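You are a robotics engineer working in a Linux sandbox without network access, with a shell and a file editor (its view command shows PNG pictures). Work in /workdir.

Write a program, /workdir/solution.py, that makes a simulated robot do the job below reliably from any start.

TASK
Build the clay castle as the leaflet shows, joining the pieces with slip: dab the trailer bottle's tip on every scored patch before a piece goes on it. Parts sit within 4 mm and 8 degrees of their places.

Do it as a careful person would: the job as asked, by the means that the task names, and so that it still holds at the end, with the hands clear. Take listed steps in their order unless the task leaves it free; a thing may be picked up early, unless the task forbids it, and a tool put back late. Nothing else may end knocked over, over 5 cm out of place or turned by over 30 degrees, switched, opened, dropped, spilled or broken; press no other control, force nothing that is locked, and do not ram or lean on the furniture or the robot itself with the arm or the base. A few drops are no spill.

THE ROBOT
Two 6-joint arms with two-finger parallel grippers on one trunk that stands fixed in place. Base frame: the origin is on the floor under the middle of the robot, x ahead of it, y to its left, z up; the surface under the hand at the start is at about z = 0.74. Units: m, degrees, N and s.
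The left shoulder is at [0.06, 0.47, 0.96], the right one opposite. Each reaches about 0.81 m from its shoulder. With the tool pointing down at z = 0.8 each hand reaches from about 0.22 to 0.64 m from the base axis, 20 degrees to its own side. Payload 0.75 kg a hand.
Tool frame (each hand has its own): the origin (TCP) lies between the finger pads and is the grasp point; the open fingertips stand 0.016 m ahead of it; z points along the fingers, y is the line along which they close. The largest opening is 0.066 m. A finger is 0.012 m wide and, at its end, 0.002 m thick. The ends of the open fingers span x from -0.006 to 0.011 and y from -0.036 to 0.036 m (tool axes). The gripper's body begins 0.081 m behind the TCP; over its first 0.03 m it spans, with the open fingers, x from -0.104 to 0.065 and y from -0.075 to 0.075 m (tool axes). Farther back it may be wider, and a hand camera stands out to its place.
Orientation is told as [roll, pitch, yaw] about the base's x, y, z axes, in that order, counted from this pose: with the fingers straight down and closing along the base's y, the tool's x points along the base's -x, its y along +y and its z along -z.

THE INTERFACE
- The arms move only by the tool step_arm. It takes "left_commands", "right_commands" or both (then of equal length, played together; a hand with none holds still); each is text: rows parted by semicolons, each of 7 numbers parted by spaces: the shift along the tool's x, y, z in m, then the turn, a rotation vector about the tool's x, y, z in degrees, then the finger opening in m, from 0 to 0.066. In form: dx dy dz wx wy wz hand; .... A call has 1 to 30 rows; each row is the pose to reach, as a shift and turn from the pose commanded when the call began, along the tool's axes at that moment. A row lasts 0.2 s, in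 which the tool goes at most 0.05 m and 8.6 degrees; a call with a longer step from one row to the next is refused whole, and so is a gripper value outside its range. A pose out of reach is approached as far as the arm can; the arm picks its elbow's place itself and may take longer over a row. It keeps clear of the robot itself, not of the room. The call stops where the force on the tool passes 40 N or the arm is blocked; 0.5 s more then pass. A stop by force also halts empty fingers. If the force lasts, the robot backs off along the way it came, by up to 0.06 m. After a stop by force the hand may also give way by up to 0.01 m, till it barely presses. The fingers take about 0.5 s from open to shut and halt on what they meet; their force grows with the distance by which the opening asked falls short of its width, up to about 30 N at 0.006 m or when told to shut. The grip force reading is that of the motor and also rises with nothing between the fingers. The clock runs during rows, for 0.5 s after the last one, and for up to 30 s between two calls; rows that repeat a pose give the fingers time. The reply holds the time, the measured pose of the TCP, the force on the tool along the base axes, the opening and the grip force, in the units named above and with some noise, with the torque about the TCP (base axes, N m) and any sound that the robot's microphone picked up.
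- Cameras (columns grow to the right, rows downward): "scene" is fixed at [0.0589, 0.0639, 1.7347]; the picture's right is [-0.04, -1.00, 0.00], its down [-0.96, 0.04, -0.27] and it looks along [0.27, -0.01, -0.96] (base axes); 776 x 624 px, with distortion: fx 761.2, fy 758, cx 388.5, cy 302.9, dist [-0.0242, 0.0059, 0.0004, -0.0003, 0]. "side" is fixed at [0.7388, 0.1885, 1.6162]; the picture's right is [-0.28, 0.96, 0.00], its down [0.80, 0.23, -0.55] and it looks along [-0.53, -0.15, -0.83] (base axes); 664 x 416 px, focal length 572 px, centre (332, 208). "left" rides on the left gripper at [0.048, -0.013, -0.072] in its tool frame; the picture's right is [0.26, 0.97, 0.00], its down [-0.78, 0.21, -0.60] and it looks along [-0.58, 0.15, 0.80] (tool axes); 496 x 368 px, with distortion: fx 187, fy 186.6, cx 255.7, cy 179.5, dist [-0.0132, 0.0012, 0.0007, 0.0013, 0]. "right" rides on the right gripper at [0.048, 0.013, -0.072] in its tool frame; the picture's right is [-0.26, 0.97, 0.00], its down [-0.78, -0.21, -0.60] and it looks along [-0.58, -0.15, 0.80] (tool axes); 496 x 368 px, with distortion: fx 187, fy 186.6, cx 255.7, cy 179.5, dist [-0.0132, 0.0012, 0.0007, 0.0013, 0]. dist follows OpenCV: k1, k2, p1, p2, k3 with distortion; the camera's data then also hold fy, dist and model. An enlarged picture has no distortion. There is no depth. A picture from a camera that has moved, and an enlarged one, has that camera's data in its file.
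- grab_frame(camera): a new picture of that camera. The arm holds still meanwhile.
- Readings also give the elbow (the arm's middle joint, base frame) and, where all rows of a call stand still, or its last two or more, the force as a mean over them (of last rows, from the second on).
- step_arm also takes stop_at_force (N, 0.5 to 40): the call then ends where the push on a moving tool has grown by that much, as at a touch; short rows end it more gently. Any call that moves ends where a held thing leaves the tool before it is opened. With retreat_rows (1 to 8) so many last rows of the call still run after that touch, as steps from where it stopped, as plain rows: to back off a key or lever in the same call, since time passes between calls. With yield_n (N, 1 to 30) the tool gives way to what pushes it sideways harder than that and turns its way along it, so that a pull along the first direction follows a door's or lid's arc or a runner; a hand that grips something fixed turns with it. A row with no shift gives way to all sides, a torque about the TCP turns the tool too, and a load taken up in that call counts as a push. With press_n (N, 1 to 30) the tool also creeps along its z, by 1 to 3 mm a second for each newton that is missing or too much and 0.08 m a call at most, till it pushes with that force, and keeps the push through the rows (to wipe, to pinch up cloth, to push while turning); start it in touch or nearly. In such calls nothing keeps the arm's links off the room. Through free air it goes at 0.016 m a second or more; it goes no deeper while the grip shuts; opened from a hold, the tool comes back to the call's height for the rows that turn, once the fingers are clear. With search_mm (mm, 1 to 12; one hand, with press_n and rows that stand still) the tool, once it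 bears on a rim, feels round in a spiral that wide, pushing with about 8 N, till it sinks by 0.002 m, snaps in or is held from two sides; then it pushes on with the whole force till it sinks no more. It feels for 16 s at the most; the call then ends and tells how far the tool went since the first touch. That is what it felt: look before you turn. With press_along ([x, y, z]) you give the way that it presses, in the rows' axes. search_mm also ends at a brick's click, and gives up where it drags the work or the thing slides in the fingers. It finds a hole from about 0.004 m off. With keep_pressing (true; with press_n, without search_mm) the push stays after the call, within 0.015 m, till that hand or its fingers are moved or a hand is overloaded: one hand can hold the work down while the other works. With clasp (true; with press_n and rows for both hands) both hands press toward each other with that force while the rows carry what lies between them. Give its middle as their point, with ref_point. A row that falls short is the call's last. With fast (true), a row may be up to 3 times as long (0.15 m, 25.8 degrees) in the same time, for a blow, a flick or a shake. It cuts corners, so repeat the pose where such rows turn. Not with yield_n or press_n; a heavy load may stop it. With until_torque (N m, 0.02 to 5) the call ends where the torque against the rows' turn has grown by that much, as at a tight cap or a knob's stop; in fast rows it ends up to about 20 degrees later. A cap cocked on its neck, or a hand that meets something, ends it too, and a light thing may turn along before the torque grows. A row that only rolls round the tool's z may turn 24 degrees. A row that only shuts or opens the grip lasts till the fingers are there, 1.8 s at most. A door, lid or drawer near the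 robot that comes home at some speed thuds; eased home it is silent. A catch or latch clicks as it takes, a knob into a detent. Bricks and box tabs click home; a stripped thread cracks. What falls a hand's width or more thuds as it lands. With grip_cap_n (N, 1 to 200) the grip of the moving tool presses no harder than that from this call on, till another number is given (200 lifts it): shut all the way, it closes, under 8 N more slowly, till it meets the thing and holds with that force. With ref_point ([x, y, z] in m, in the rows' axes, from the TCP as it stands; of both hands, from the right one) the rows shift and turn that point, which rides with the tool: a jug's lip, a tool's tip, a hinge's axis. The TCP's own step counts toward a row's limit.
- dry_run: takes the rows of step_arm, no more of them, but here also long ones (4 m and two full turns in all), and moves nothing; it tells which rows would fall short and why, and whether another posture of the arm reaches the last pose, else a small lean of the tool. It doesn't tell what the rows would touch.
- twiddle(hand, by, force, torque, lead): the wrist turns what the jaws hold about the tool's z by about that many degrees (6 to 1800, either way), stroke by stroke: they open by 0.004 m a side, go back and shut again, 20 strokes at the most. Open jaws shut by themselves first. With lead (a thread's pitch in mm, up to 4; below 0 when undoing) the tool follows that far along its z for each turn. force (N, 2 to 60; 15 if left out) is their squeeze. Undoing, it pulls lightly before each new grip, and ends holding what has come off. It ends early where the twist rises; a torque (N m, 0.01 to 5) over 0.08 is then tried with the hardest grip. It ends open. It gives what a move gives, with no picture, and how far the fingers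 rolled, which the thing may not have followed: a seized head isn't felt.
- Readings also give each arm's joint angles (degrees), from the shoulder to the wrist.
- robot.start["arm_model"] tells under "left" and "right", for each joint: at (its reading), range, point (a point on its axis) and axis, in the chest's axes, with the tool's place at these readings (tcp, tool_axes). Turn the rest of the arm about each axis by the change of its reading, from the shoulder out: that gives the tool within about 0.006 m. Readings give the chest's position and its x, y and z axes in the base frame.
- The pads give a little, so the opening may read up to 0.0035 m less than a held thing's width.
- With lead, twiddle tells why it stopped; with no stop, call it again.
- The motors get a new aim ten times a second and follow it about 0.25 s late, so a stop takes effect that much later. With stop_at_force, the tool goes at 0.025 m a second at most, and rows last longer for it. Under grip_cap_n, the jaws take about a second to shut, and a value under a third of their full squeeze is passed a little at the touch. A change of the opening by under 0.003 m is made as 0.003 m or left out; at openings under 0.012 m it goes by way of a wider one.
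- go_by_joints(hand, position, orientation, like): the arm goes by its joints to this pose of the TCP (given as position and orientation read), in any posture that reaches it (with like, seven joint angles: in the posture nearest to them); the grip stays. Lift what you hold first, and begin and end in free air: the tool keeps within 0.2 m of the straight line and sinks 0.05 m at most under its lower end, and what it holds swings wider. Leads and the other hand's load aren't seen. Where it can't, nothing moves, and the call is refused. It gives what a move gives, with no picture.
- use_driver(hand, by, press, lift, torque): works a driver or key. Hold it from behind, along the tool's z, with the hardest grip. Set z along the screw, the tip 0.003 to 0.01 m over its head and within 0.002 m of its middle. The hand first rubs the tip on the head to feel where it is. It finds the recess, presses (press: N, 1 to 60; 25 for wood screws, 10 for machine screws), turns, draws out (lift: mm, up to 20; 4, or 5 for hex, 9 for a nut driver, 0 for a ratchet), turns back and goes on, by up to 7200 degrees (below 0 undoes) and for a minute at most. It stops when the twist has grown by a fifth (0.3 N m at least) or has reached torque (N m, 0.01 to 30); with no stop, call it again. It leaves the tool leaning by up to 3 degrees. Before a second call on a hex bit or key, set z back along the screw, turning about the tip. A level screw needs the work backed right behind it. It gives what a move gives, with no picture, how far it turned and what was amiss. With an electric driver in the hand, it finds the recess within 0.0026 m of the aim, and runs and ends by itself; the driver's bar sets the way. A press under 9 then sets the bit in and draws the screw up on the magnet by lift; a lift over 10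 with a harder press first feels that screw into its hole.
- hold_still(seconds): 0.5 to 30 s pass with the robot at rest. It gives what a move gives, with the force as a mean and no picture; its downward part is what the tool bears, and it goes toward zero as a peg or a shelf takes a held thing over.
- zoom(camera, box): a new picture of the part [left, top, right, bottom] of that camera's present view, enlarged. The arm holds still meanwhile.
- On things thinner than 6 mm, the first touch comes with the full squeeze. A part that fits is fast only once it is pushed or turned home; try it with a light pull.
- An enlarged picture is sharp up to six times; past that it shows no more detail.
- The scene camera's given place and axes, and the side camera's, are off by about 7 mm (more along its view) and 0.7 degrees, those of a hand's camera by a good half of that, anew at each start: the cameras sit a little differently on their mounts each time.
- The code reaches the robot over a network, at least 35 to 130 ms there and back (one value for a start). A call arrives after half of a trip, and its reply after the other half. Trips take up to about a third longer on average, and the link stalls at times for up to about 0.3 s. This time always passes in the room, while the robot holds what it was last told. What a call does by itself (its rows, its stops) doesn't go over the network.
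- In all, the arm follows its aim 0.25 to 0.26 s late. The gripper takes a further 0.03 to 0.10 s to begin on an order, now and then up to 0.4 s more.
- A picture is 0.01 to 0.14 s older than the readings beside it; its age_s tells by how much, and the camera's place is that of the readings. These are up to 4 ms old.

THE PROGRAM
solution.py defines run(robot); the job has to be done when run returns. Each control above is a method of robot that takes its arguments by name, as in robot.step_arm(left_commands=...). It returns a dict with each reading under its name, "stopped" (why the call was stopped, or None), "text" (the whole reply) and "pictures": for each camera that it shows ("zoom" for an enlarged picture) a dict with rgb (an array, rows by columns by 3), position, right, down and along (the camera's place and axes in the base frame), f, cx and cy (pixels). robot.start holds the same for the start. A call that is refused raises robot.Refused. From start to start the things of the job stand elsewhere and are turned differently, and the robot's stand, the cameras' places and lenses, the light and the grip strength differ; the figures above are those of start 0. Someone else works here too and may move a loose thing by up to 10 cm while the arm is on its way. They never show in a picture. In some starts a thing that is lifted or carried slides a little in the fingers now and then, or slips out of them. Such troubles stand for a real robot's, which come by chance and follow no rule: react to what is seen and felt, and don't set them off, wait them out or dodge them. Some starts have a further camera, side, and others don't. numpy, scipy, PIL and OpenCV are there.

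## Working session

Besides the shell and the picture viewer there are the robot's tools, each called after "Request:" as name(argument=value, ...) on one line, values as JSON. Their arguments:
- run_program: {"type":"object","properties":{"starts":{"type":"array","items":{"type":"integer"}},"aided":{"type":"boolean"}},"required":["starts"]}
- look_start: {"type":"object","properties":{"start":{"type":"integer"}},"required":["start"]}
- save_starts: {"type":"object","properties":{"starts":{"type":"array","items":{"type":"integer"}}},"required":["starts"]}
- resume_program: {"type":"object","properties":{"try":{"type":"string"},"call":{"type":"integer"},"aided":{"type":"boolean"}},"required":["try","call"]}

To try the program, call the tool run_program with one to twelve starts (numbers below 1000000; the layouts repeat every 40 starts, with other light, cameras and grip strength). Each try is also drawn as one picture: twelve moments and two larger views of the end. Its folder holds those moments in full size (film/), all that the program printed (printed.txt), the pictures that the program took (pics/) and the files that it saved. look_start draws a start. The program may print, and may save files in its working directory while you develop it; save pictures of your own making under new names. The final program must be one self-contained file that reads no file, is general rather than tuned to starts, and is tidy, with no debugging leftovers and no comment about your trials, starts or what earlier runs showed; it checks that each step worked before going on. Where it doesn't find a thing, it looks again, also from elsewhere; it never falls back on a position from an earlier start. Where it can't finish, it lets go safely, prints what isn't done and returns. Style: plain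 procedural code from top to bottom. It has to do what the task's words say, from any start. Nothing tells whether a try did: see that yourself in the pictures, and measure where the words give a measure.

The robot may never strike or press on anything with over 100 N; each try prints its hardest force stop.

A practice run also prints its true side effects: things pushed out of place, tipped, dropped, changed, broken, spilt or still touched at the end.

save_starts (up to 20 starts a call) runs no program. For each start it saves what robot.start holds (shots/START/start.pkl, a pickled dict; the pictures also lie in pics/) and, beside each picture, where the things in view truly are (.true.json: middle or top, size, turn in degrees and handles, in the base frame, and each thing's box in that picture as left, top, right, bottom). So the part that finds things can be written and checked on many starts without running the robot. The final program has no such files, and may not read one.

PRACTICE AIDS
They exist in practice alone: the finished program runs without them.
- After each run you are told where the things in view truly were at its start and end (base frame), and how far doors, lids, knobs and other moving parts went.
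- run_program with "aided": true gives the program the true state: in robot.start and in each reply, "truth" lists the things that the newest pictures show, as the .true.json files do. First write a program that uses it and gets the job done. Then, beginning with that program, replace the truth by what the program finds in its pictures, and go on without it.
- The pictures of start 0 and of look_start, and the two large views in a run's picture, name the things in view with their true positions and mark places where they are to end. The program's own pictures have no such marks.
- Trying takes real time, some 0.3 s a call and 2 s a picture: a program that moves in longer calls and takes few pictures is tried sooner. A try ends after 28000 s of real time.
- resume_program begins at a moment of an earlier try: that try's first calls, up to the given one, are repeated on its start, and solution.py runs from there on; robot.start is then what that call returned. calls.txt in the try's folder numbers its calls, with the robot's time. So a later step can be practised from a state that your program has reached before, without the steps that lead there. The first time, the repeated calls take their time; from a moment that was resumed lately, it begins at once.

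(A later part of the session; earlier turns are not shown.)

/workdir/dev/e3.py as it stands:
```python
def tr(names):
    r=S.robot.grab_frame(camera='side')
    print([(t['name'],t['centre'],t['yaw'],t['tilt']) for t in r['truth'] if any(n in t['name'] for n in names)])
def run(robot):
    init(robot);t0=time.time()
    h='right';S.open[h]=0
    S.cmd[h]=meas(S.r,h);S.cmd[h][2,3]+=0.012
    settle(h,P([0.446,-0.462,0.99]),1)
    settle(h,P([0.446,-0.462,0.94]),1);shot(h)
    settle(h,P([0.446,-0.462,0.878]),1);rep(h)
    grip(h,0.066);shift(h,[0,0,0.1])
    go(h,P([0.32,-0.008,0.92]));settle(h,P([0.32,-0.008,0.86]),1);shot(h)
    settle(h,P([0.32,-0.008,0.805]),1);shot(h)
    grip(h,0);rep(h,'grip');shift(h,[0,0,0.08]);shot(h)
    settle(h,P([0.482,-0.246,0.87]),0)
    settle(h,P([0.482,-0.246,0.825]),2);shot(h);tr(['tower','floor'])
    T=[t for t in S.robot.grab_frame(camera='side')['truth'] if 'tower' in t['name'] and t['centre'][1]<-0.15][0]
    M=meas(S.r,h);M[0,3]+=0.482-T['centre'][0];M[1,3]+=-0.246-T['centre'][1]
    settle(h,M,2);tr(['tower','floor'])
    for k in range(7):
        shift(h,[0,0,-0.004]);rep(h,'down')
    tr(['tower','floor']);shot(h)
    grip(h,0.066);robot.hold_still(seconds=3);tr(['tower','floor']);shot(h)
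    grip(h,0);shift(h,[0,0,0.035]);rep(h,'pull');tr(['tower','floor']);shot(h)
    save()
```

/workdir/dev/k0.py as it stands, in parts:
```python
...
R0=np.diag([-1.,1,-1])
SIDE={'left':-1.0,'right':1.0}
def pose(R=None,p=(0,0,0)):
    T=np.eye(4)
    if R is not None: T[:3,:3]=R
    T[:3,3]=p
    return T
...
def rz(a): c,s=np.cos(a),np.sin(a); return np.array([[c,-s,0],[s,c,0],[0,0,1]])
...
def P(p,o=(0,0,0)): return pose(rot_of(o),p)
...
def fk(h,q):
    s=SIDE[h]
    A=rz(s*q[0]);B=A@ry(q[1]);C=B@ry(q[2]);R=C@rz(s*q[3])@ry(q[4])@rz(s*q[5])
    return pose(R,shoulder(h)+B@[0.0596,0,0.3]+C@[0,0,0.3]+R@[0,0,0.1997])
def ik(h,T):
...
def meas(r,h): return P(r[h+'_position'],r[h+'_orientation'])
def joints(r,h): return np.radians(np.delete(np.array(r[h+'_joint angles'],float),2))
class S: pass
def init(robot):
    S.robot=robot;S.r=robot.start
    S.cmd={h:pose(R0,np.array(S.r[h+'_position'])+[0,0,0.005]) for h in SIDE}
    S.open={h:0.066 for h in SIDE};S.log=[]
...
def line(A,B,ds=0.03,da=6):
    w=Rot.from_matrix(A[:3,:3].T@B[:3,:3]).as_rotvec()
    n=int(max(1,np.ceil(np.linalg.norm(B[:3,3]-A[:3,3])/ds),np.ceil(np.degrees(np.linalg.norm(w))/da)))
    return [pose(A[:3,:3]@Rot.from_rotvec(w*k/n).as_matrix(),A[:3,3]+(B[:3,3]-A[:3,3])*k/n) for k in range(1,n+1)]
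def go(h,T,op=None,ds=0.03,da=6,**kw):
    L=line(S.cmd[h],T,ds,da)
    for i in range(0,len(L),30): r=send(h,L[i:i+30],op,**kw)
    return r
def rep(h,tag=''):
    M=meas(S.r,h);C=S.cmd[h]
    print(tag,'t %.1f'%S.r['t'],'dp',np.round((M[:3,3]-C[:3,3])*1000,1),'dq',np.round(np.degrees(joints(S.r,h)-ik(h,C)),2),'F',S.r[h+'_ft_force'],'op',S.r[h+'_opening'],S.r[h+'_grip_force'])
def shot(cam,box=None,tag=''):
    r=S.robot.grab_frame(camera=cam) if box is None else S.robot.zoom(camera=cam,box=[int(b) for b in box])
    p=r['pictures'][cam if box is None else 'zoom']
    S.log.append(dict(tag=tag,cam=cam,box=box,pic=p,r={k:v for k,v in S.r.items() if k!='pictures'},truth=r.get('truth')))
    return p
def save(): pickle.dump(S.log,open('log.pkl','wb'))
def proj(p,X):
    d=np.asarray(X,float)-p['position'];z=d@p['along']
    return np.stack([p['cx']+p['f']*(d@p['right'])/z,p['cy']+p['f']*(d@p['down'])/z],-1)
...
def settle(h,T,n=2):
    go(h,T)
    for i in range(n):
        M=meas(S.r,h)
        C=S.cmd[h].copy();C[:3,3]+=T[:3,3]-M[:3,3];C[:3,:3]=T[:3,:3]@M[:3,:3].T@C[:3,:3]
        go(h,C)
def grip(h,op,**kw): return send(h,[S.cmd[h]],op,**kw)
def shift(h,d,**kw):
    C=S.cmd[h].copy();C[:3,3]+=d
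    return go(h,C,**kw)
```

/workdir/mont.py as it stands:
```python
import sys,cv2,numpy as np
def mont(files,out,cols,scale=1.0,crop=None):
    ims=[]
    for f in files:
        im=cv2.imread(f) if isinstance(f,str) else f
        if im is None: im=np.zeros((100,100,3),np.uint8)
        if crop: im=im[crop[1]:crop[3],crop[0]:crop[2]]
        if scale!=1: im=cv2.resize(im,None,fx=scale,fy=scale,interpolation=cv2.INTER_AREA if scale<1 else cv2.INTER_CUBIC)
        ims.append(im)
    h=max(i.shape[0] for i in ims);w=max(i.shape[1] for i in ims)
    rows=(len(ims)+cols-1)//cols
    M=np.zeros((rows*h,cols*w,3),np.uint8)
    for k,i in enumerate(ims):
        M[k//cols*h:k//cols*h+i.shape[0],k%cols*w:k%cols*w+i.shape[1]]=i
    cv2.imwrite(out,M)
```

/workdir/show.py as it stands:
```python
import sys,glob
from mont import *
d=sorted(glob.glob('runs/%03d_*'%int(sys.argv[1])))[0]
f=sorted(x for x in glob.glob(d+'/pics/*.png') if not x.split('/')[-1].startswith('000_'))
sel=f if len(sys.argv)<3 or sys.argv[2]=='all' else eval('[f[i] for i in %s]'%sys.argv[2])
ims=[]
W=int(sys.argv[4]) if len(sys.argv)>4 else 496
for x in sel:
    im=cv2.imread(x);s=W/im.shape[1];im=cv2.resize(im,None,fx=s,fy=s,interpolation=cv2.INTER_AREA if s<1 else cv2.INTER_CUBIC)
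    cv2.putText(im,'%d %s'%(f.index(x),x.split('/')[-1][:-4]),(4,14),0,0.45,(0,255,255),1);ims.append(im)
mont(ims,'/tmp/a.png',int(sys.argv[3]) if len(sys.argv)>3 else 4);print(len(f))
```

View /tmp/a.png

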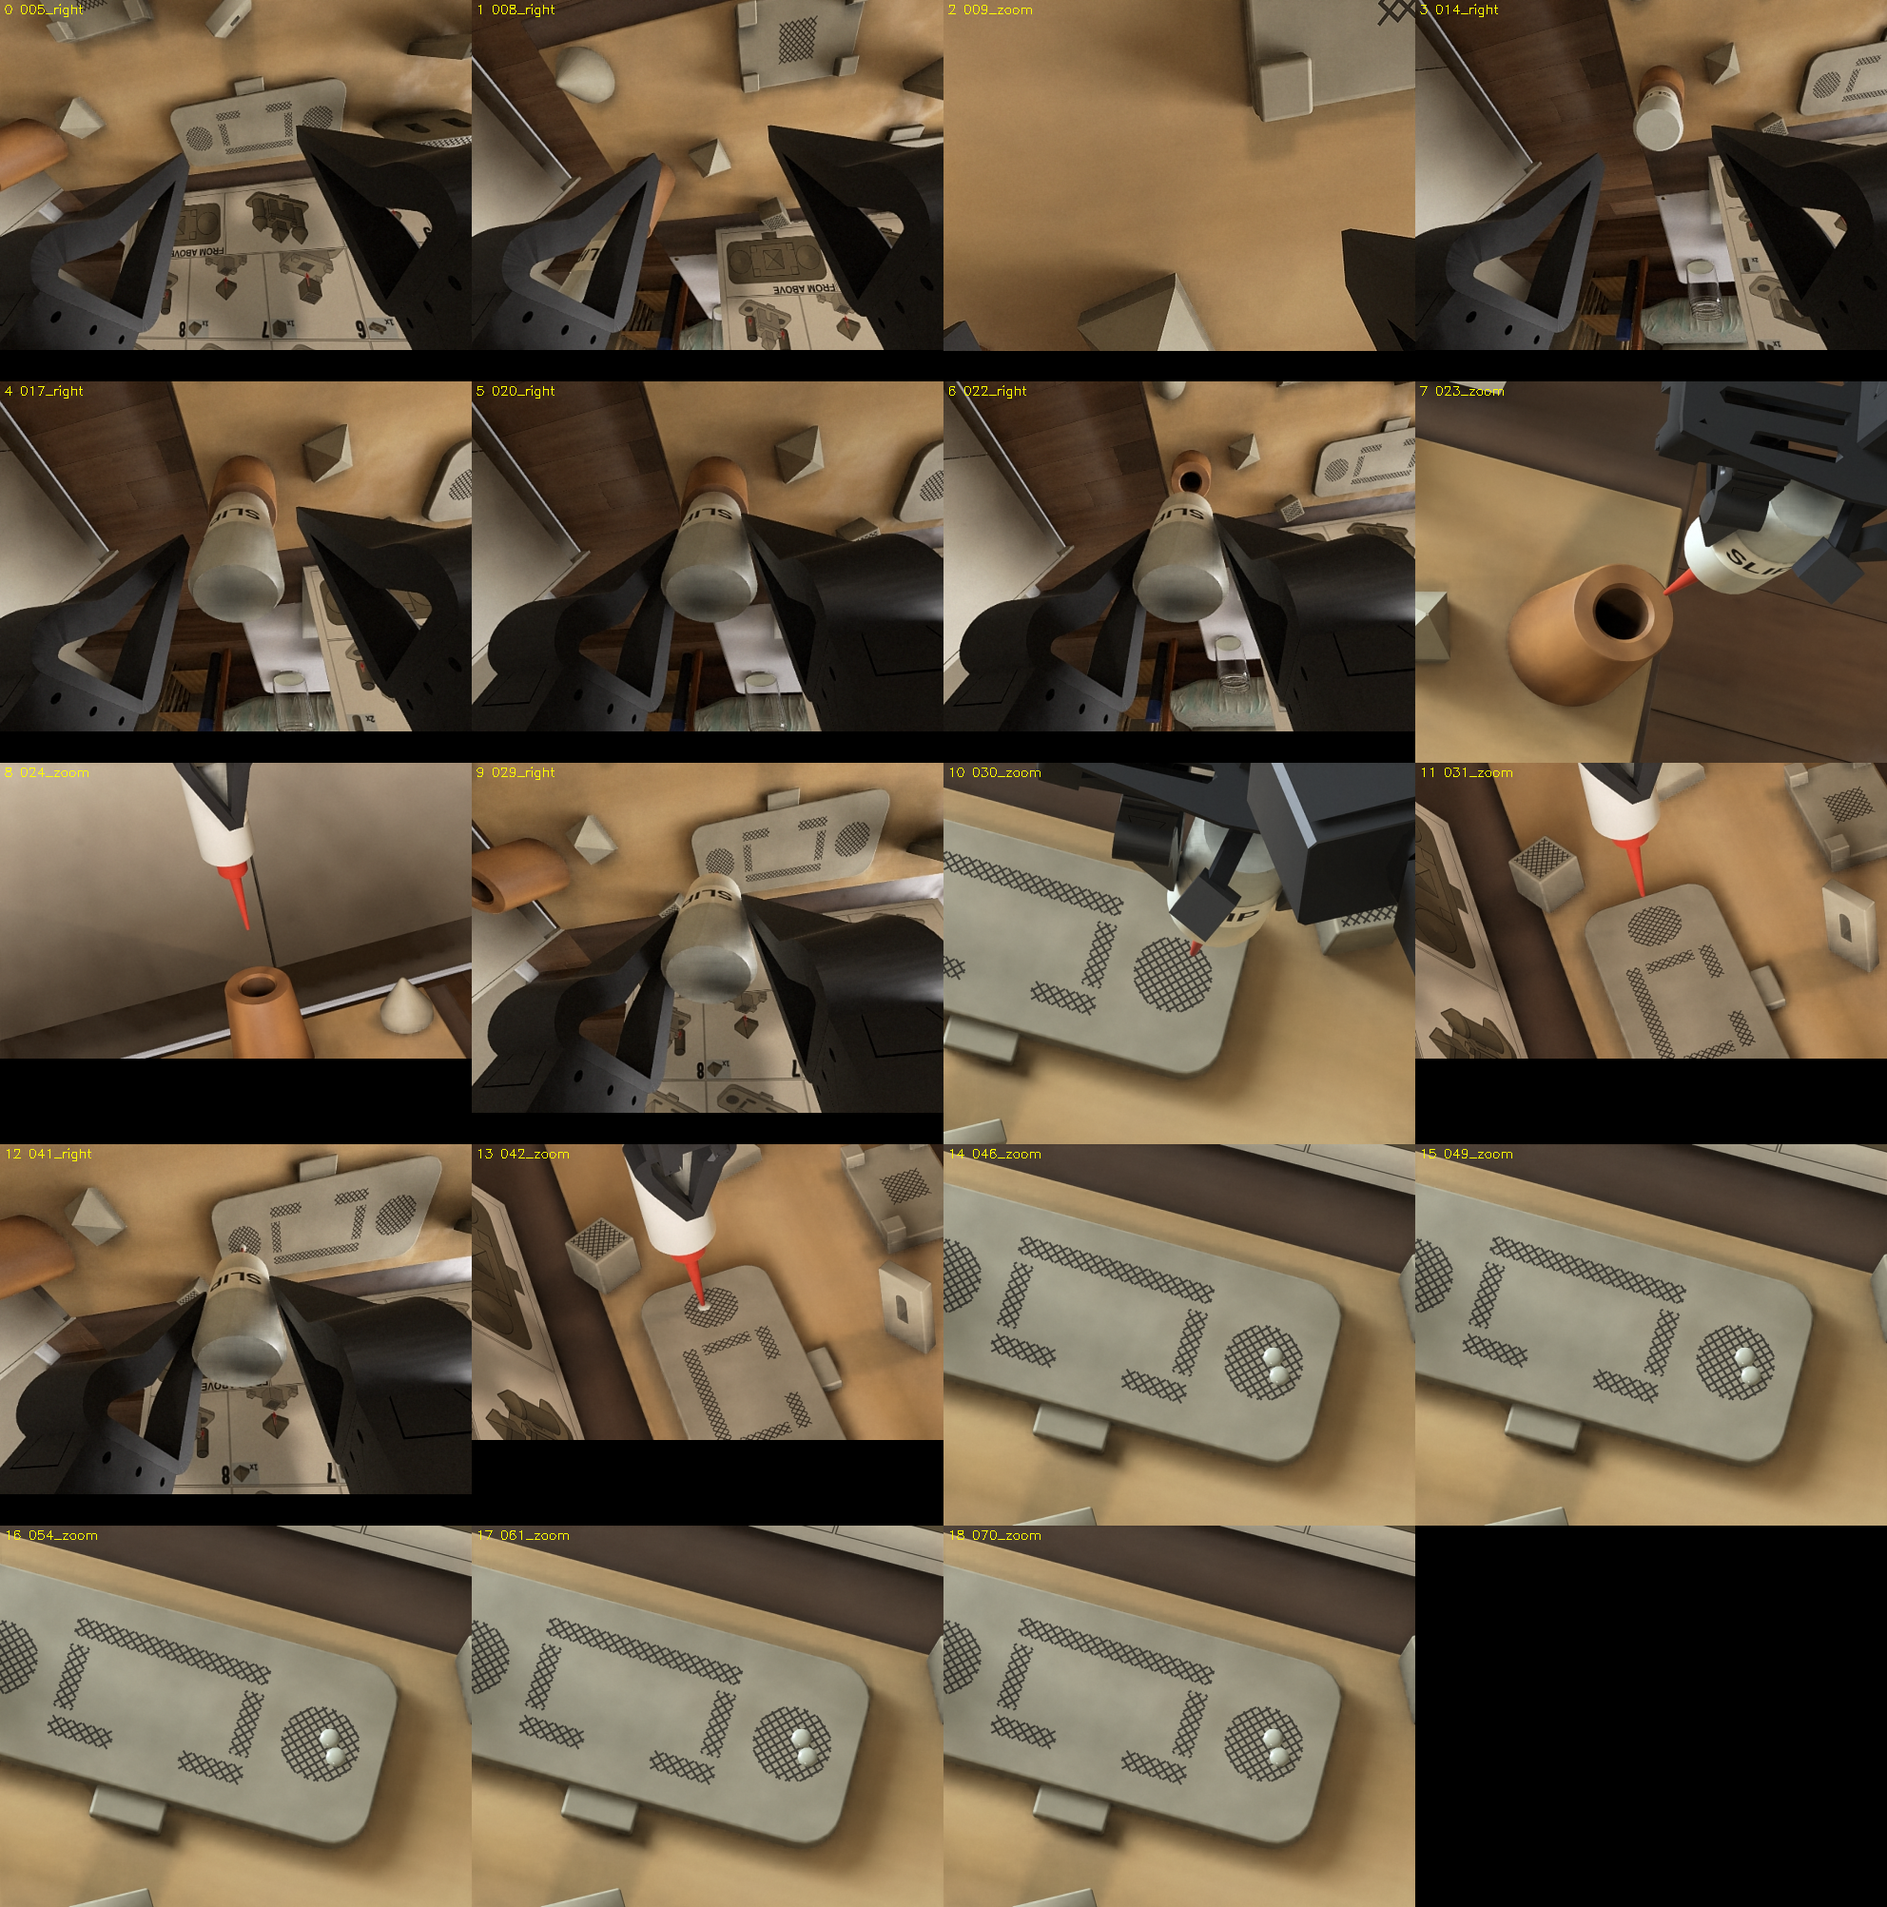

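```bash
cd /workdir; rm /tmp/a.png; python3 show.py 7 "range(1,4)" 3 400; cat runs/007*/calls.txt | tr '\n' ';' | tail -c 700
```

```text
8
l;47 137.2 s hold_still;48 157.8 s hold_still;49 157.9 s zoom;50 178.5 s hold_still;51 199.1 s hold_still;52 219.7 s hold_still;53 240.3 s hold_still;54 240.5 s zoom;55 242.1 s step_arm;56 242.9 s step_arm;57 244.2 s step_arm;58 245.0 s step_arm;59 245.1 s grab_frame;60 246.3 s step_arm;61 247.1 s step_arm;62 248.1 s step_arm;63 249.6 s step_arm;64 253.4 s step_arm;65 254.6 s step_arm;66 255.5 s step_arm;67 255.6 s grab_frame;68 256.8 s step_arm;69 257.7 s step_arm;70 257.8 s grab_frame;71 259.3 s step_arm;72 261.2 s step_arm;73 261.3 s grab_frame;74 263.9 s step_arm;75 265.0 s step_arm;76 265.9 s step_arm;77 266.7 s step_arm;78 266.8 s grab_frame;79 266.9 s grab_frame;80 267.1 s grab_frame;
```

View /tmp/a.png

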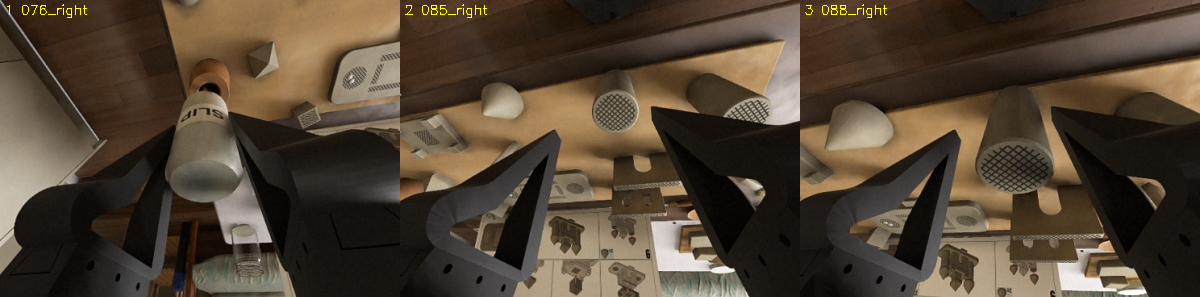

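```bash
cd /workdir; python3 - <<'E'
s=open('dev/e3.py').read()
s=s.replace("    grip(h,0);rep(h,'grip');shift(h,[0,0,0.08]);shot(h)\n","""    for k in range(3):
        grip(h,0);rep(h,'grip');tr(['tower']);r=shift(h,[0,0,0.08]);rep(h,'lift');print(r['text'][-120:]);shot(h);tr(['tower'])
        if S.r[h+'_opening']>0.03: break
        grip(h,0.066);settle(h,P([0.32,-0.012,0.86]),1);settle(h,P([0.32,-0.012,0.80]),1)
""")
open('dev/e3.py','w').write(s)
E
cat dev/k0.py dev/e3.py > solution.py
```

```text
(no output)
```

Request:
resume_program(try="runs/006_start3", call=54, aided=true)

```text
start 3: the program ran to its end; ended at 282 s after 49 calls; force stops 0; side effects: castle tower0 is still touched; picture: runs/008_start3/film.png
truly, at the start (base frame, m): castle floor middle [0.476, -0.177, 0.753], turned -90.0 degrees; gate wall middle [0.432, 0.013, 0.776], turned -90.0 degrees; window wall middle [0.504, -0.002, 0.776], turned -90.0 degrees; short wall middle [0.446, 0.134, 0.776], turned 51.0 degrees; round tower middle [0.32, -0.008, 0.783], turned -97.0 degrees; cone roof middle [0.311, -0.145, 0.769], turned -2.0 degrees; short wall middle [0.38, -0.18, 0.776], turned 119.0 degrees; round tower middle [0.342, 0.087, 0.783], turned 176.0 degrees; cone roof middle [0.33, -0.47, 0.769], turned 34.0 degrees; battlement roof middle [0.338, -0.293, 0.758], turned 90.0 degrees; square turret middle [0.53, -0.31, 0.762], turned -64.0 degrees; pyramid spire middle [0.433, -0.38, 0.765], turned 15.0 degrees; slip trailer bottle middle [0.451, -0.462, 0.829], turned -90.0 degrees; trailer stand middle [0.451, -0.462, 0.786], turned -90.0 degrees; clay pieces board middle [0.422, -0.177, 0.744], turned -90.0 degrees; castle leaflet middle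 [0.672, -0.19, 0.873], turned -90.0 degrees
truly, at the end (base frame, m): castle floor middle [0.476, -0.179, 0.753], turned -90.0 degrees; gate wall middle [0.432, 0.013, 0.776], turned -90.0 degrees; window wall middle [0.504, -0.002, 0.776], turned -90.0 degrees; short wall middle [0.446, 0.134, 0.776], turned 51.0 degrees; round tower middle [0.482, -0.247, 0.812], turned -97.0 degrees; cone roof middle [0.311, -0.145, 0.769], turned -2.0 degrees; short wall middle [0.38, -0.18, 0.776], turned 119.0 degrees; round tower middle [0.342, 0.087, 0.783], turned 176.0 degrees; cone roof middle [0.33, -0.47, 0.769], turned 34.0 degrees; battlement roof middle [0.338, -0.293, 0.758], turned 90.0 degrees; square turret middle [0.53, -0.31, 0.762], turned -64.0 degrees; pyramid spire middle [0.433, -0.38, 0.765], turned 15.0 degrees; clay pieces board middle [0.422, -0.177, 0.744], turned -90.0 degrees; castle leaflet middle [0.672, -0.19, 0.873], turned -90.0 degrees; trailer stand middle [0.445, -0.463, 0.786], turned -91.0 degrees; slip trailer bottle middle [0.443, -0.463, 0.829], turned -92.0 degrees
 t 247.1 dp [  1.2   0.1 -18.1] dq [-0.22  2.02  0.88  0.54 -2.71 -0.15] F [3.7, -0.9, -2.6] op 0.0367 23.2
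grip t 258.9 dp [  5.2  -4.7 -24.6] dq [-0.2   2.76 -0.28 -1.42 -1.34  0.41] F [2.6, 4.6, -0.2] op 0.0351 23.9
[('round tower', [0.32, -0.016, 0.784], -97.0, 2), ('round tower', [0.342, 0.087, 0.783], 176.0, 0)]
lift t 260.3 dp [  2.7  -7.1 -30.6] dq [-0.2   2.26  1.99 -1.16 -2.2   0.1 ] F [1.0, 0.5, -4.2] op 0.0351 24.3
 [110.0, -230.0]
chest position: [-0.0001, -0.0, 0.9601]
chest axes: [[1.0, 0.0, 0.0], [0.0, 1.0, 0.0], [0.0, 0.0, 1.0]]
[('round tower', [0.318, -0.018, 0.858], -97.0, 1), ('round tower', [0.342, 0.087, 0.783], 176.0, 0)]
[('castle floor', [0.476, -0.177, 0.753], -90.0, 0), ('round tower', [0.477, -0.249, 0.809], -97.0, 3), ('round tower', [0.342, 0.087, 0.783], 176.0, 0)]
[('castle floor', [0.476, -0.177, 0.753], -90.0, 0), ('round tower', [0.482, -0.247, 0.804], -97.0, 3), ('round tower', [0.342, 0.087, 0.783], 176.0, 0)]
down t 269.5 dp [ -0.7  -2.8 -18.3] dq [-0.05  1.86  0.6  -0.42 -1.68 -0.06] F [3.5, 1.3, -2.7] op 0.0351 24.0
down t 270.3 dp [  0.6  -2.2 -14.3] dq [-0.05  1.48  0.42 -0.43 -1.62 -0.06] F [0.7, 0.0, -0.8] op 0.0351 24.2
down t 271.2 dp [  2.2  -1.3 -10.3] dq [-0.05  1.1   0.25 -0.43 -1.47 -0.05] F [-1.1, -0.9, 0.2] op 0.0351 23.9
down t 272.0 dp [ 3.6 -0.6 -6.6] dq [-0.05  0.71  0.09 -0.43 -1.52 -0.04] F [0.7, -0.4, 0.9] op 0.0351 23.6
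down t 272.8 dp [ 4.1 -0.3 -6.6] dq [-0.05  0.82 -0.05 -0.44 -1.48 -0.04] F [-0.6, -2.0, 0.8] op 0.0351 24.6
down t 273.6 dp [ 4.6 -0.  -6.3] dq [-0.15  0.82 -0.19 -0.44 -1.45 -0.03] F [-0.3, 0.4, 0.4] op 0.0351 24.3
down t 274.4 dp [ 4.6  0.1 -4.3] dq [-0.15  0.62 -0.22 -0.45 -1.21 -0.02] F [-1.6, -1.4, 4.7] op 0.0351 24.0
[('castle floor', [0.476, -0.177, 0.753], -90.0, 0), ('round tower', [0.489, -0.243, 0.794], -97.0, 3), ('round tower', [0.342, 0.087, 0.783], 176.0, 0)]
[('castle floor', [0.476, -0.177, 0.753], -90.0, 0), ('round tower', [0.488, -0.241, 0.793], -97.0, 0), ('round tower', [0.342, 0.087, 0.783], 176.0, 0)]
pull t 282.1 dp [ -3.1  -3.7 -24.5] dq [-0.05  2.45  0.75 -0.42 -1.72 -0.08] F [1.4, 0.3, -5.3] op 0.0348 24.2
[('castle floor', [0.476, -0.179, 0.753], -90.0, 0), ('round tower', [0.482, -0.247, 0.812], -97.0, 2), ('round tower', [0.342, 0.087, 0.783], 176.0, 0)]
```

```bash
cd /workdir; head -c 1500 runs/008*/printed.txt
```

```text
 t 247.1 dp [  1.2   0.1 -18.1] dq [-0.22  2.02  0.88  0.54 -2.71 -0.15] F [3.7, -0.9, -2.6] op 0.0367 23.2
grip t 258.9 dp [  5.2  -4.7 -24.6] dq [-0.2   2.76 -0.28 -1.42 -1.34  0.41] F [2.6, 4.6, -0.2] op 0.0351 23.9
[('round tower', [0.32, -0.016, 0.784], -97.0, 2), ('round tower', [0.342, 0.087, 0.783], 176.0, 0)]
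lift t 260.3 dp [  2.7  -7.1 -30.6] dq [-0.2   2.26  1.99 -1.16 -2.2   0.1 ] F [1.0, 0.5, -4.2] op 0.0351 24.3
 [110.0, -230.0]
chest position: [-0.0001, -0.0, 0.9601]
chest axes: [[1.0, 0.0, 0.0], [0.0, 1.0, 0.0], [0.0, 0.0, 1.0]]
[('round tower', [0.318, -0.018, 0.858], -97.0, 1), ('round tower', [0.342, 0.087, 0.783], 176.0, 0)]
[('castle floor', [0.476, -0.177, 0.753], -90.0, 0), ('round tower', [0.477, -0.249, 0.809], -97.0, 3), ('round tower', [0.342, 0.087, 0.783], 176.0, 0)]
[('castle floor', [0.476, -0.177, 0.753], -90.0, 0), ('round tower', [0.482, -0.247, 0.804], -97.0, 3), ('round tower', [0.342, 0.087, 0.783], 176.0, 0)]
down t 269.5 dp [ -0.7  -2.8 -18.3] dq [-0.05  1.86  0.6  -0.42 -1.68 -0.06] F [3.5, 1.3, -2.7] op 0.0351 24.0
down t 270.3 dp [  0.6  -2.2 -14.3] dq [-0.05  1.48  0.42 -0.43 -1.62 -0.06] F [0.7, 0.0, -0.8] op 0.0351 24.2
down t 271.2 dp [  2.2  -1.3 -10.3] dq [-0.05  1.1   0.25 -0.43 -1.47 -0.05] F [-1.1, -0.9, 0.2] op 0.0351 23.9
down t 272.0 dp [ 3.6 -0.6 -6.6] dq [-0.05  0.71  0.09 -0.43 -1.52 -0.04] F [0.7, -0.4, 0.9] op 0.0351 23.6
down t 272.8 dp [ 4.1 -0.3 -6.6] dq [-0.05  0.82 -0.05 -0.44 -1.48 -0.04] F [-0.6, -2.0, 0.8] op
```

```bash
cd /workdir; cat > dev/e4.py <<'E'
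def both(L,R):
    rows={}
    n=max(len(line(S.cmd['left'],L,0.045,8)),len(line(S.cmd['right'],R,0.045,8)))
    for h,B in (('left',L),('right',R)):
        A=S.cmd[h];w=Rot.from_matrix(A[:3,:3].T@B[:3,:3]).as_rotvec(degrees=True);d=A[:3,:3].T@(B[:3,3]-A[:3,3])
        rows[h+'_commands']=';'.join(' '.join('%.5f'%v for v in [*(d*k/n),*(w*k/n),S.open[h]]) for k in range(1,n+1))
        S.cmd[h]=B.copy()
    S.r=S.robot.step_arm(**rows)
    if S.r['stopped']: print(S.r['stopped'])
    S.moves.append({h:(S.cmd[h].copy(),meas(S.r,h),joints(S.r,h),S.r[h+'_ft_force']) for h in SIDE})
def mosaic():
    p=S.robot.start['pictures']['scene'];H,W=p['rgb'].shape[:2]
    g=np.array([(x,y,0.76) for x in np.arange(0.18,0.671,0.01) for y in np.arange(-0.52,0.44,0.01) if not (x>0.6 and y<-0.02) and not (x>0.5 and y>0.36)])
    u=proj(p,g);u=u[(u[:,0]>0)&(u[:,0]<W)&(u[:,1]>0)&(u[:,1]<H)]
    x0,x1=u[:,0].min(),u[:,0].max();n=int(np.ceil((x1-x0)/250));out=0
    for i in range(n):
        a,b=x0+(x1-x0)*i/n,x0+(x1-x0)*(i+1)/n
        v=u[(u[:,0]>=a)&(u[:,0]<=b),1];m=int(np.ceil((v.max()-v.min())/200))
        for j in range(m):
            cy=np.clip(v.min()+(v.max()-v.min())*(j+.5)/m,104,H-104);cx=np.clip((a+b)/2,129,W-129)
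            shot('scene',[cx-129,cy-104,cx+129,cy+104],'tile')
def run(robot):
    init(robot);t0=time.time();S.moves=[]
    both(P([0.30,0.60,1.0]),P([0.30,-0.60,1.0]))
    shot('scene',tag='raw');mosaic()
    print('real',time.time()-t0,len(S.log))
    T=[t for e in S.log for t in e['truth'] if t['name']=='castle floor'][0]
    fx,fy=T['centre'][:2];rng=np.random.default_rng(int(fx*1e3))
    for h in SIDE:
        park={'left':P([0.30,0.60,1.0]),'right':P([0.30,-0.60,1.0])}
        k=0
        while k<5:
            o=[rng.uniform(-5,30)*SIDE[h],rng.uniform(-30,5),rng.uniform(-30,100)*SIDE[h]]
            R=Rot.from_euler('xy',o[:2],degrees=True).as_matrix()@rz(np.radians(o[2]))@R0
            X=pose(R,[fx-rng.uniform(0.03,0.12),fy-SIDE[h]*rng.uniform(0.0,0.2),rng.uniform(0.92,0.94)])
            q=ik(h,X)
            if q is None or q[2]<0.6 or q[4]<0.5 or q[4]>2 or abs(q[5])>2.9: continue
            if k==0:
                X1=X.copy();X1[2,3]=1.0;both(**{'L':X1 if h=='left' else park['left'],'R':X1 if h=='right' else park['right']})
            k+=1
            park[h]=X;both(park['left'],park['right']);shot(h,tag='cal')
            if k in (2,4):
                for sg in (1,-1,1):
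                    park[h]=fk(h,q+sg*np.radians([0.7,1.2,-1.2,0.8,0.8,0.8]));both(park['left'],park['right'])
                    if k==2: shot(h,tag='rev')
        X[2,3]=1.0;park[h]=X;both(park['left'],park['right'])
        both(P([0.30,0.60,1.0]),P([0.30,-0.60,1.0]))
    print('real',time.time()-t0)
    save();pickle.dump(S.moves,open('moves.pkl','wb'))
E
cat dev/k0.py dev/e4.py > solution.py
```

```text
(no output)
```

Request:
run_program(starts=[4,9,19,35], aided=true)

```text
start 4: the program ran to its end; ended at 42 s after 52 calls; force stops 0; side effects: none; picture: runs/009_start4/film.png
truly, at the start (base frame, m): castle floor middle [0.417, -0.135, 0.753], turned -90.0 degrees; gate wall middle [0.372, 0.055, 0.776], turned -90.0 degrees; window wall middle [0.444, 0.039, 0.776], turned -90.0 degrees; short wall middle [0.358, 0.238, 0.744], turned 145.0 degrees; round tower middle [0.476, 0.165, 0.783], turned 74.0 degrees; cone roof middle [0.278, -0.224, 0.769], turned 72.0 degrees; short wall middle [0.342, -0.187, 0.776], turned -148.0 degrees; round tower middle [0.248, -0.006, 0.783], turned 64.0 degrees; cone roof middle [0.268, -0.302, 0.769], turned -65.0 degrees; battlement roof middle [0.395, -0.304, 0.758], turned 178.0 degrees; square turret middle [0.507, -0.343, 0.754], turned 99.0 degrees; pyramid spire middle [0.315, -0.426, 0.765], turned 134.0 degrees; slip trailer bottle middle [0.393, -0.42, 0.829], turned -90.0 degrees; trailer stand middle [0.393, -0.42, 0.786], turned -90.0 degrees; clay pieces board middle [0.364, -0.135, 0.744], turned -90.0 degrees; castle leaflet middle [0.622, -0.14, 0.873], turned -90.0 degrees
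truly, at the end (base frame, m): castle floor middle [0.417, -0.135, 0.753], turned -90.0 degrees; gate wall middle [0.372, 0.055, 0.776], turned -90.0 degrees; window wall middle [0.444, 0.039, 0.776], turned -90.0 degrees; short wall middle [0.358, 0.238, 0.744], turned 145.0 degrees; round tower middle [0.476, 0.165, 0.783], turned 74.0 degrees; cone roof middle [0.278, -0.224, 0.769], turned 72.0 degrees; short wall middle [0.342, -0.187, 0.776], turned -148.0 degrees; round tower middle [0.248, -0.006, 0.783], turned 64.0 degrees; cone roof middle [0.268, -0.302, 0.769], turned -65.0 degrees; battlement roof middle [0.395, -0.304, 0.758], turned 178.0 degrees; square turret middle [0.507, -0.343, 0.754], turned 99.0 degrees; pyramid spire middle [0.315, -0.426, 0.765], turned 134.0 degrees; slip trailer bottle middle [0.393, -0.42, 0.829], turned -90.0 degrees; trailer stand middle [0.393, -0.42, 0.786], turned -90.0 degrees; black engobe brush middle [0.518, 0.6, 0.746], turned -88.0 degrees; slip brush middle [0.518, 0.37, 0.746], turned -93.0 degrees
real 7.072411060333252 7
real 39.40176200866699

start 9: the program ran to its end; ended at 47 s after 52 calls; force stops 0; side effects: none; picture: runs/009_start9/film.png
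truly, at the start (base frame, m): castle floor middle [0.538, 0.031, 0.753], turned -76.0 degrees; gate wall middle [0.473, 0.22, 0.776], turned -90.0 degrees; window wall middle [0.545, 0.205, 0.776], turned -90.0 degrees; short wall middle [0.639, 0.294, 0.763], turned 5.0 degrees; round tower middle [0.537, 0.349, 0.783], turned -112.0 degrees; cone roof middle [0.377, -0.149, 0.769], turned -77.0 degrees; short wall middle [0.369, 0.165, 0.776], turned 134.0 degrees; round tower middle [0.364, 0.22, 0.783], turned -42.0 degrees; cone roof middle [0.389, -0.26, 0.769], turned 74.0 degrees; battlement roof middle [0.525, -0.148, 0.758], turned -90.0 degrees; square turret middle [0.437, 0.112, 0.762], turned -109.0 degrees; pyramid spire middle [0.369, 0.074, 0.765], turned 154.0 degrees; slip trailer bottle middle [0.495, -0.255, 0.829], turned -90.0 degrees; trailer stand middle [0.495, -0.255, 0.786], turned -90.0 degrees; clay pieces board middle [0.465, 0.03, 0.744], turned -90.0 degrees; wire scoring tool middle [0.619, 0.309, 0.746], turned -86.0 degrees
truly, at the end (base frame, m): castle floor middle [0.538, 0.031, 0.753], turned -76.0 degrees; gate wall middle [0.473, 0.22, 0.776], turned -90.0 degrees; window wall middle [0.545, 0.205, 0.776], turned -90.0 degrees; short wall middle [0.639, 0.294, 0.763], turned 5.0 degrees; round tower middle [0.537, 0.349, 0.783], turned -112.0 degrees; cone roof middle [0.377, -0.149, 0.769], turned -77.0 degrees; short wall middle [0.369, 0.165, 0.776], turned 134.0 degrees; round tower middle [0.364, 0.22, 0.783], turned -42.0 degrees; cone roof middle [0.389, -0.26, 0.769], turned 74.0 degrees; battlement roof middle [0.525, -0.148, 0.758], turned -90.0 degrees; square turret middle [0.437, 0.112, 0.762], turned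 -109.0 degrees; pyramid spire middle [0.369, 0.074, 0.765], turned 154.0 degrees; slip trailer bottle middle [0.495, -0.255, 0.829], turned -90.0 degrees; slip brush middle [0.618, 0.52, 0.746], turned -93.0 degrees; trailer stand middle [0.495, -0.255, 0.786], turned -90.0 degrees
truly, parts that move: right table drawer slides from 0 (shut) to 320 (open) mm: 0 at the start, 0 to 0 on the way, 0 at the end
real 6.658892393112183 7
real 41.05223226547241

start 19: the program ran to its end; ended at 45 s after 54 calls; force stops 0; side effects: none; picture: runs/009_start19/film.png
truly, at the start (base frame, m): castle floor middle [0.517, -0.136, 0.753], turned -93.0 degrees; gate wall middle [0.473, 0.07, 0.776], turned -90.0 degrees; window wall middle [0.545, 0.055, 0.776], turned -90.0 degrees; short wall middle [0.609, -0.001, 0.769], turned -178.0 degrees; round tower middle [0.412, 0.101, 0.783], turned -37.0 degrees; cone roof middle [0.409, -0.342, 0.769], turned 107.0 degrees; short wall middle [0.35, 0.013, 0.776], turned -98.0 degrees; round tower middle [0.615, 0.19, 0.768], turned -26.0 degrees; cone roof middle [0.36, -0.409, 0.769], turned -105.0 degrees; battlement roof middle [0.509, -0.305, 0.758], turned -90.0 degrees; square turret middle [0.364, 0.237, 0.754], turned 164.0 degrees; pyramid spire middle [0.381, -0.094, 0.765], turned -155.0 degrees; clay pieces board middle [0.465, -0.12, 0.744], turned -90.0 degrees; slip trailer bottle middle [0.495, -0.405, 0.829], turned -90.0 degrees; trailer stand middle [0.495, -0.405, 0.786], turned -90.0 degrees; wire scoring tool middle [0.625, 0.159, 0.746], turned -86.0 degrees
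truly, at the end (base frame, m): castle floor middle [0.517, -0.136, 0.753], turned -93.0 degrees; gate wall middle [0.473, 0.07, 0.776], turned -90.0 degrees; window wall middle [0.545, 0.055, 0.776], turned -90.0 degrees; short wall middle [0.609, -0.001, 0.769], turned -178.0 degrees; round tower middle [0.412, 0.101, 0.783], turned -37.0 degrees; cone roof middle [0.409, -0.342, 0.769], turned 107.0 degrees; short wall middle [0.35, 0.013, 0.776], turned -98.0 degrees; round tower middle [0.615, 0.19, 0.768], turned -26.0 degrees; cone roof middle [0.36, -0.409, 0.769], turned -105.0 degrees; battlement roof middle [0.509, -0.305, 0.758], turned -90.0 degrees; square turret middle [0.364, 0.237, 0.754], turned 164.0 degrees; pyramid spire middle [0.381, -0.094, 0.765], turned -155.0 degrees; slip trailer bottle middle [0.495, -0.405, 0.829], turned -90.0 degrees; trailer stand middle [0.495, -0.405, 0.786], turned -90.0 degrees; black engobe brush middle [0.618, 0.6, 0.746], turned -88.0 degrees
real 7.7980382442474365 9
real 41.17432761192322

start 35: the program ran to its end; ended at 57 s after 53 calls; force stops 0; side effects: none; picture: runs/009_start35/film.png
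truly, at the start (base frame, m): castle floor middle [0.389, -0.159, 0.753], turned -92.0 degrees; gate wall middle [0.323, 0.02, 0.776], turned -90.0 degrees; window wall middle [0.395, 0.005, 0.776], turned -90.0 degrees; short wall middle [0.495, 0.075, 0.751], turned -94.0 degrees; round tower middle [0.233, -0.04, 0.783], turned 134.0 degrees; cone roof middle [0.275, -0.292, 0.769], turned 68.0 degrees; short wall middle [0.212, 0.203, 0.744], turned 42.0 degrees; round tower middle [0.412, 0.117, 0.783], turned 30.0 degrees; cone roof middle [0.287, -0.364, 0.769], turned -146.0 degrees; battlement roof middle [0.375, -0.348, 0.758], turned -90.0 degrees; square turret middle [0.361, -0.009, 0.762], turned -1.0 degrees; pyramid spire middle [0.217, -0.368, 0.765], turned 75.0 degrees; slip trailer bottle middle [0.345, -0.455, 0.829], turned -90.0 degrees; castle leaflet middle [0.572, -0.19, 0.873], turned -90.0 degrees; wire scoring tool middle [0.472, 0.111, 0.746], turned -85.0 degrees; trailer stand middle [0.345, -0.455, 0.786], turned -90.0 degrees
truly, at the end (base frame, m): castle floor middle [0.389, -0.159, 0.753], turned -92.0 degrees; gate wall middle [0.323, 0.02, 0.776], turned -90.0 degrees; window wall middle [0.395, 0.005, 0.776], turned -90.0 degrees; short wall middle [0.495, 0.075, 0.751], turned -94.0 degrees; round tower middle [0.233, -0.04, 0.783], turned 134.0 degrees; cone roof middle [0.275, -0.292, 0.769], turned 68.0 degrees; short wall middle [0.212, 0.203, 0.744], turned 42.0 degrees; round tower middle [0.412, 0.117, 0.783], turned 30.0 degrees; cone roof middle [0.287, -0.364, 0.769], turned -146.0 degrees; battlement roof middle [0.375, -0.348, 0.758], turned -90.0 degrees; square turret middle [0.361, -0.009, 0.762],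 turned -1.0 degrees; pyramid spire middle [0.217, -0.368, 0.765], turned 75.0 degrees; slip trailer bottle middle [0.345, -0.455, 0.829], turned -90.0 degrees; trailer stand middle [0.345, -0.455, 0.786], turned -90.0 degrees; black engobe brush middle [0.468, 0.55, 0.746], turned -88.0 degrees; slip brush middle [0.468, 0.32, 0.746], turned -93.0 degrees
real 8.507577419281006 8
real 48.69160485267639
```

```bash
cd /workdir; ls runs; du -sh runs; df -h . | tail -1
```

```text
003_start3
004_start3
005_start3
006_start3
007_start3
008_start3
009_start19
009_start35
009_start4
009_start9
201M	runs
/dev/vda        252G  1.8G   80G   3% /
```

```bash
cd /workdir
cat > dev/data.py <<'E'
import pickle,glob,numpy as np,cv2
def load(s):
    d=sorted(glob.glob(f'/workdir/runs/*_start{s}/moves.pkl'))[-1][:-9]
    return pickle.load(open(d+'log.pkl','rb')),pickle.load(open(d+'moves.pkl','rb'))
def stitch(log,k=3.0):
    raw=log[0]['pic'];H,W=raw['rgb'].shape[:2]
    out=dict(raw);out['f']=out['fy']=raw['f']*k;out['cx']=raw['cx']*k;out['cy']=raw['cy']*k;out['dist']=np.zeros(5)
    im=np.zeros((int(H*k),int(W*k),3),np.uint8)
    for e in log:
        if e['tag']!='tile': continue
        p=e['pic'];s=out['f']/p['f']
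        M=np.array([[s,0,out['cx']-s*p['cx']],[0,s,out['cy']-s*p['cy']]])
        cv2.warpAffine(p['rgb'],M,im.shape[1::-1],im,cv2.INTER_LINEAR,cv2.BORDER_TRANSPARENT)
    out['rgb']=im
    return out
E
python3 - <<'E'
import sys;sys.path.insert(0,'dev')
from data import *
from mont import mont
ims=[]
for s in (19,35):
    log,mv=load(s);p=stitch(log);im=p['rgb'][...,::-1]
    ys,xs=np.nonzero(im.max(2));im=im[ys.min():ys.max(),xs.min():xs.max()]
    print(im.shape);ims.append(im)
mont(ims,'/tmp/a.png',1,0.6)
E
```

```text
(1608, 2003, 3)
(1755, 2038, 3)
```

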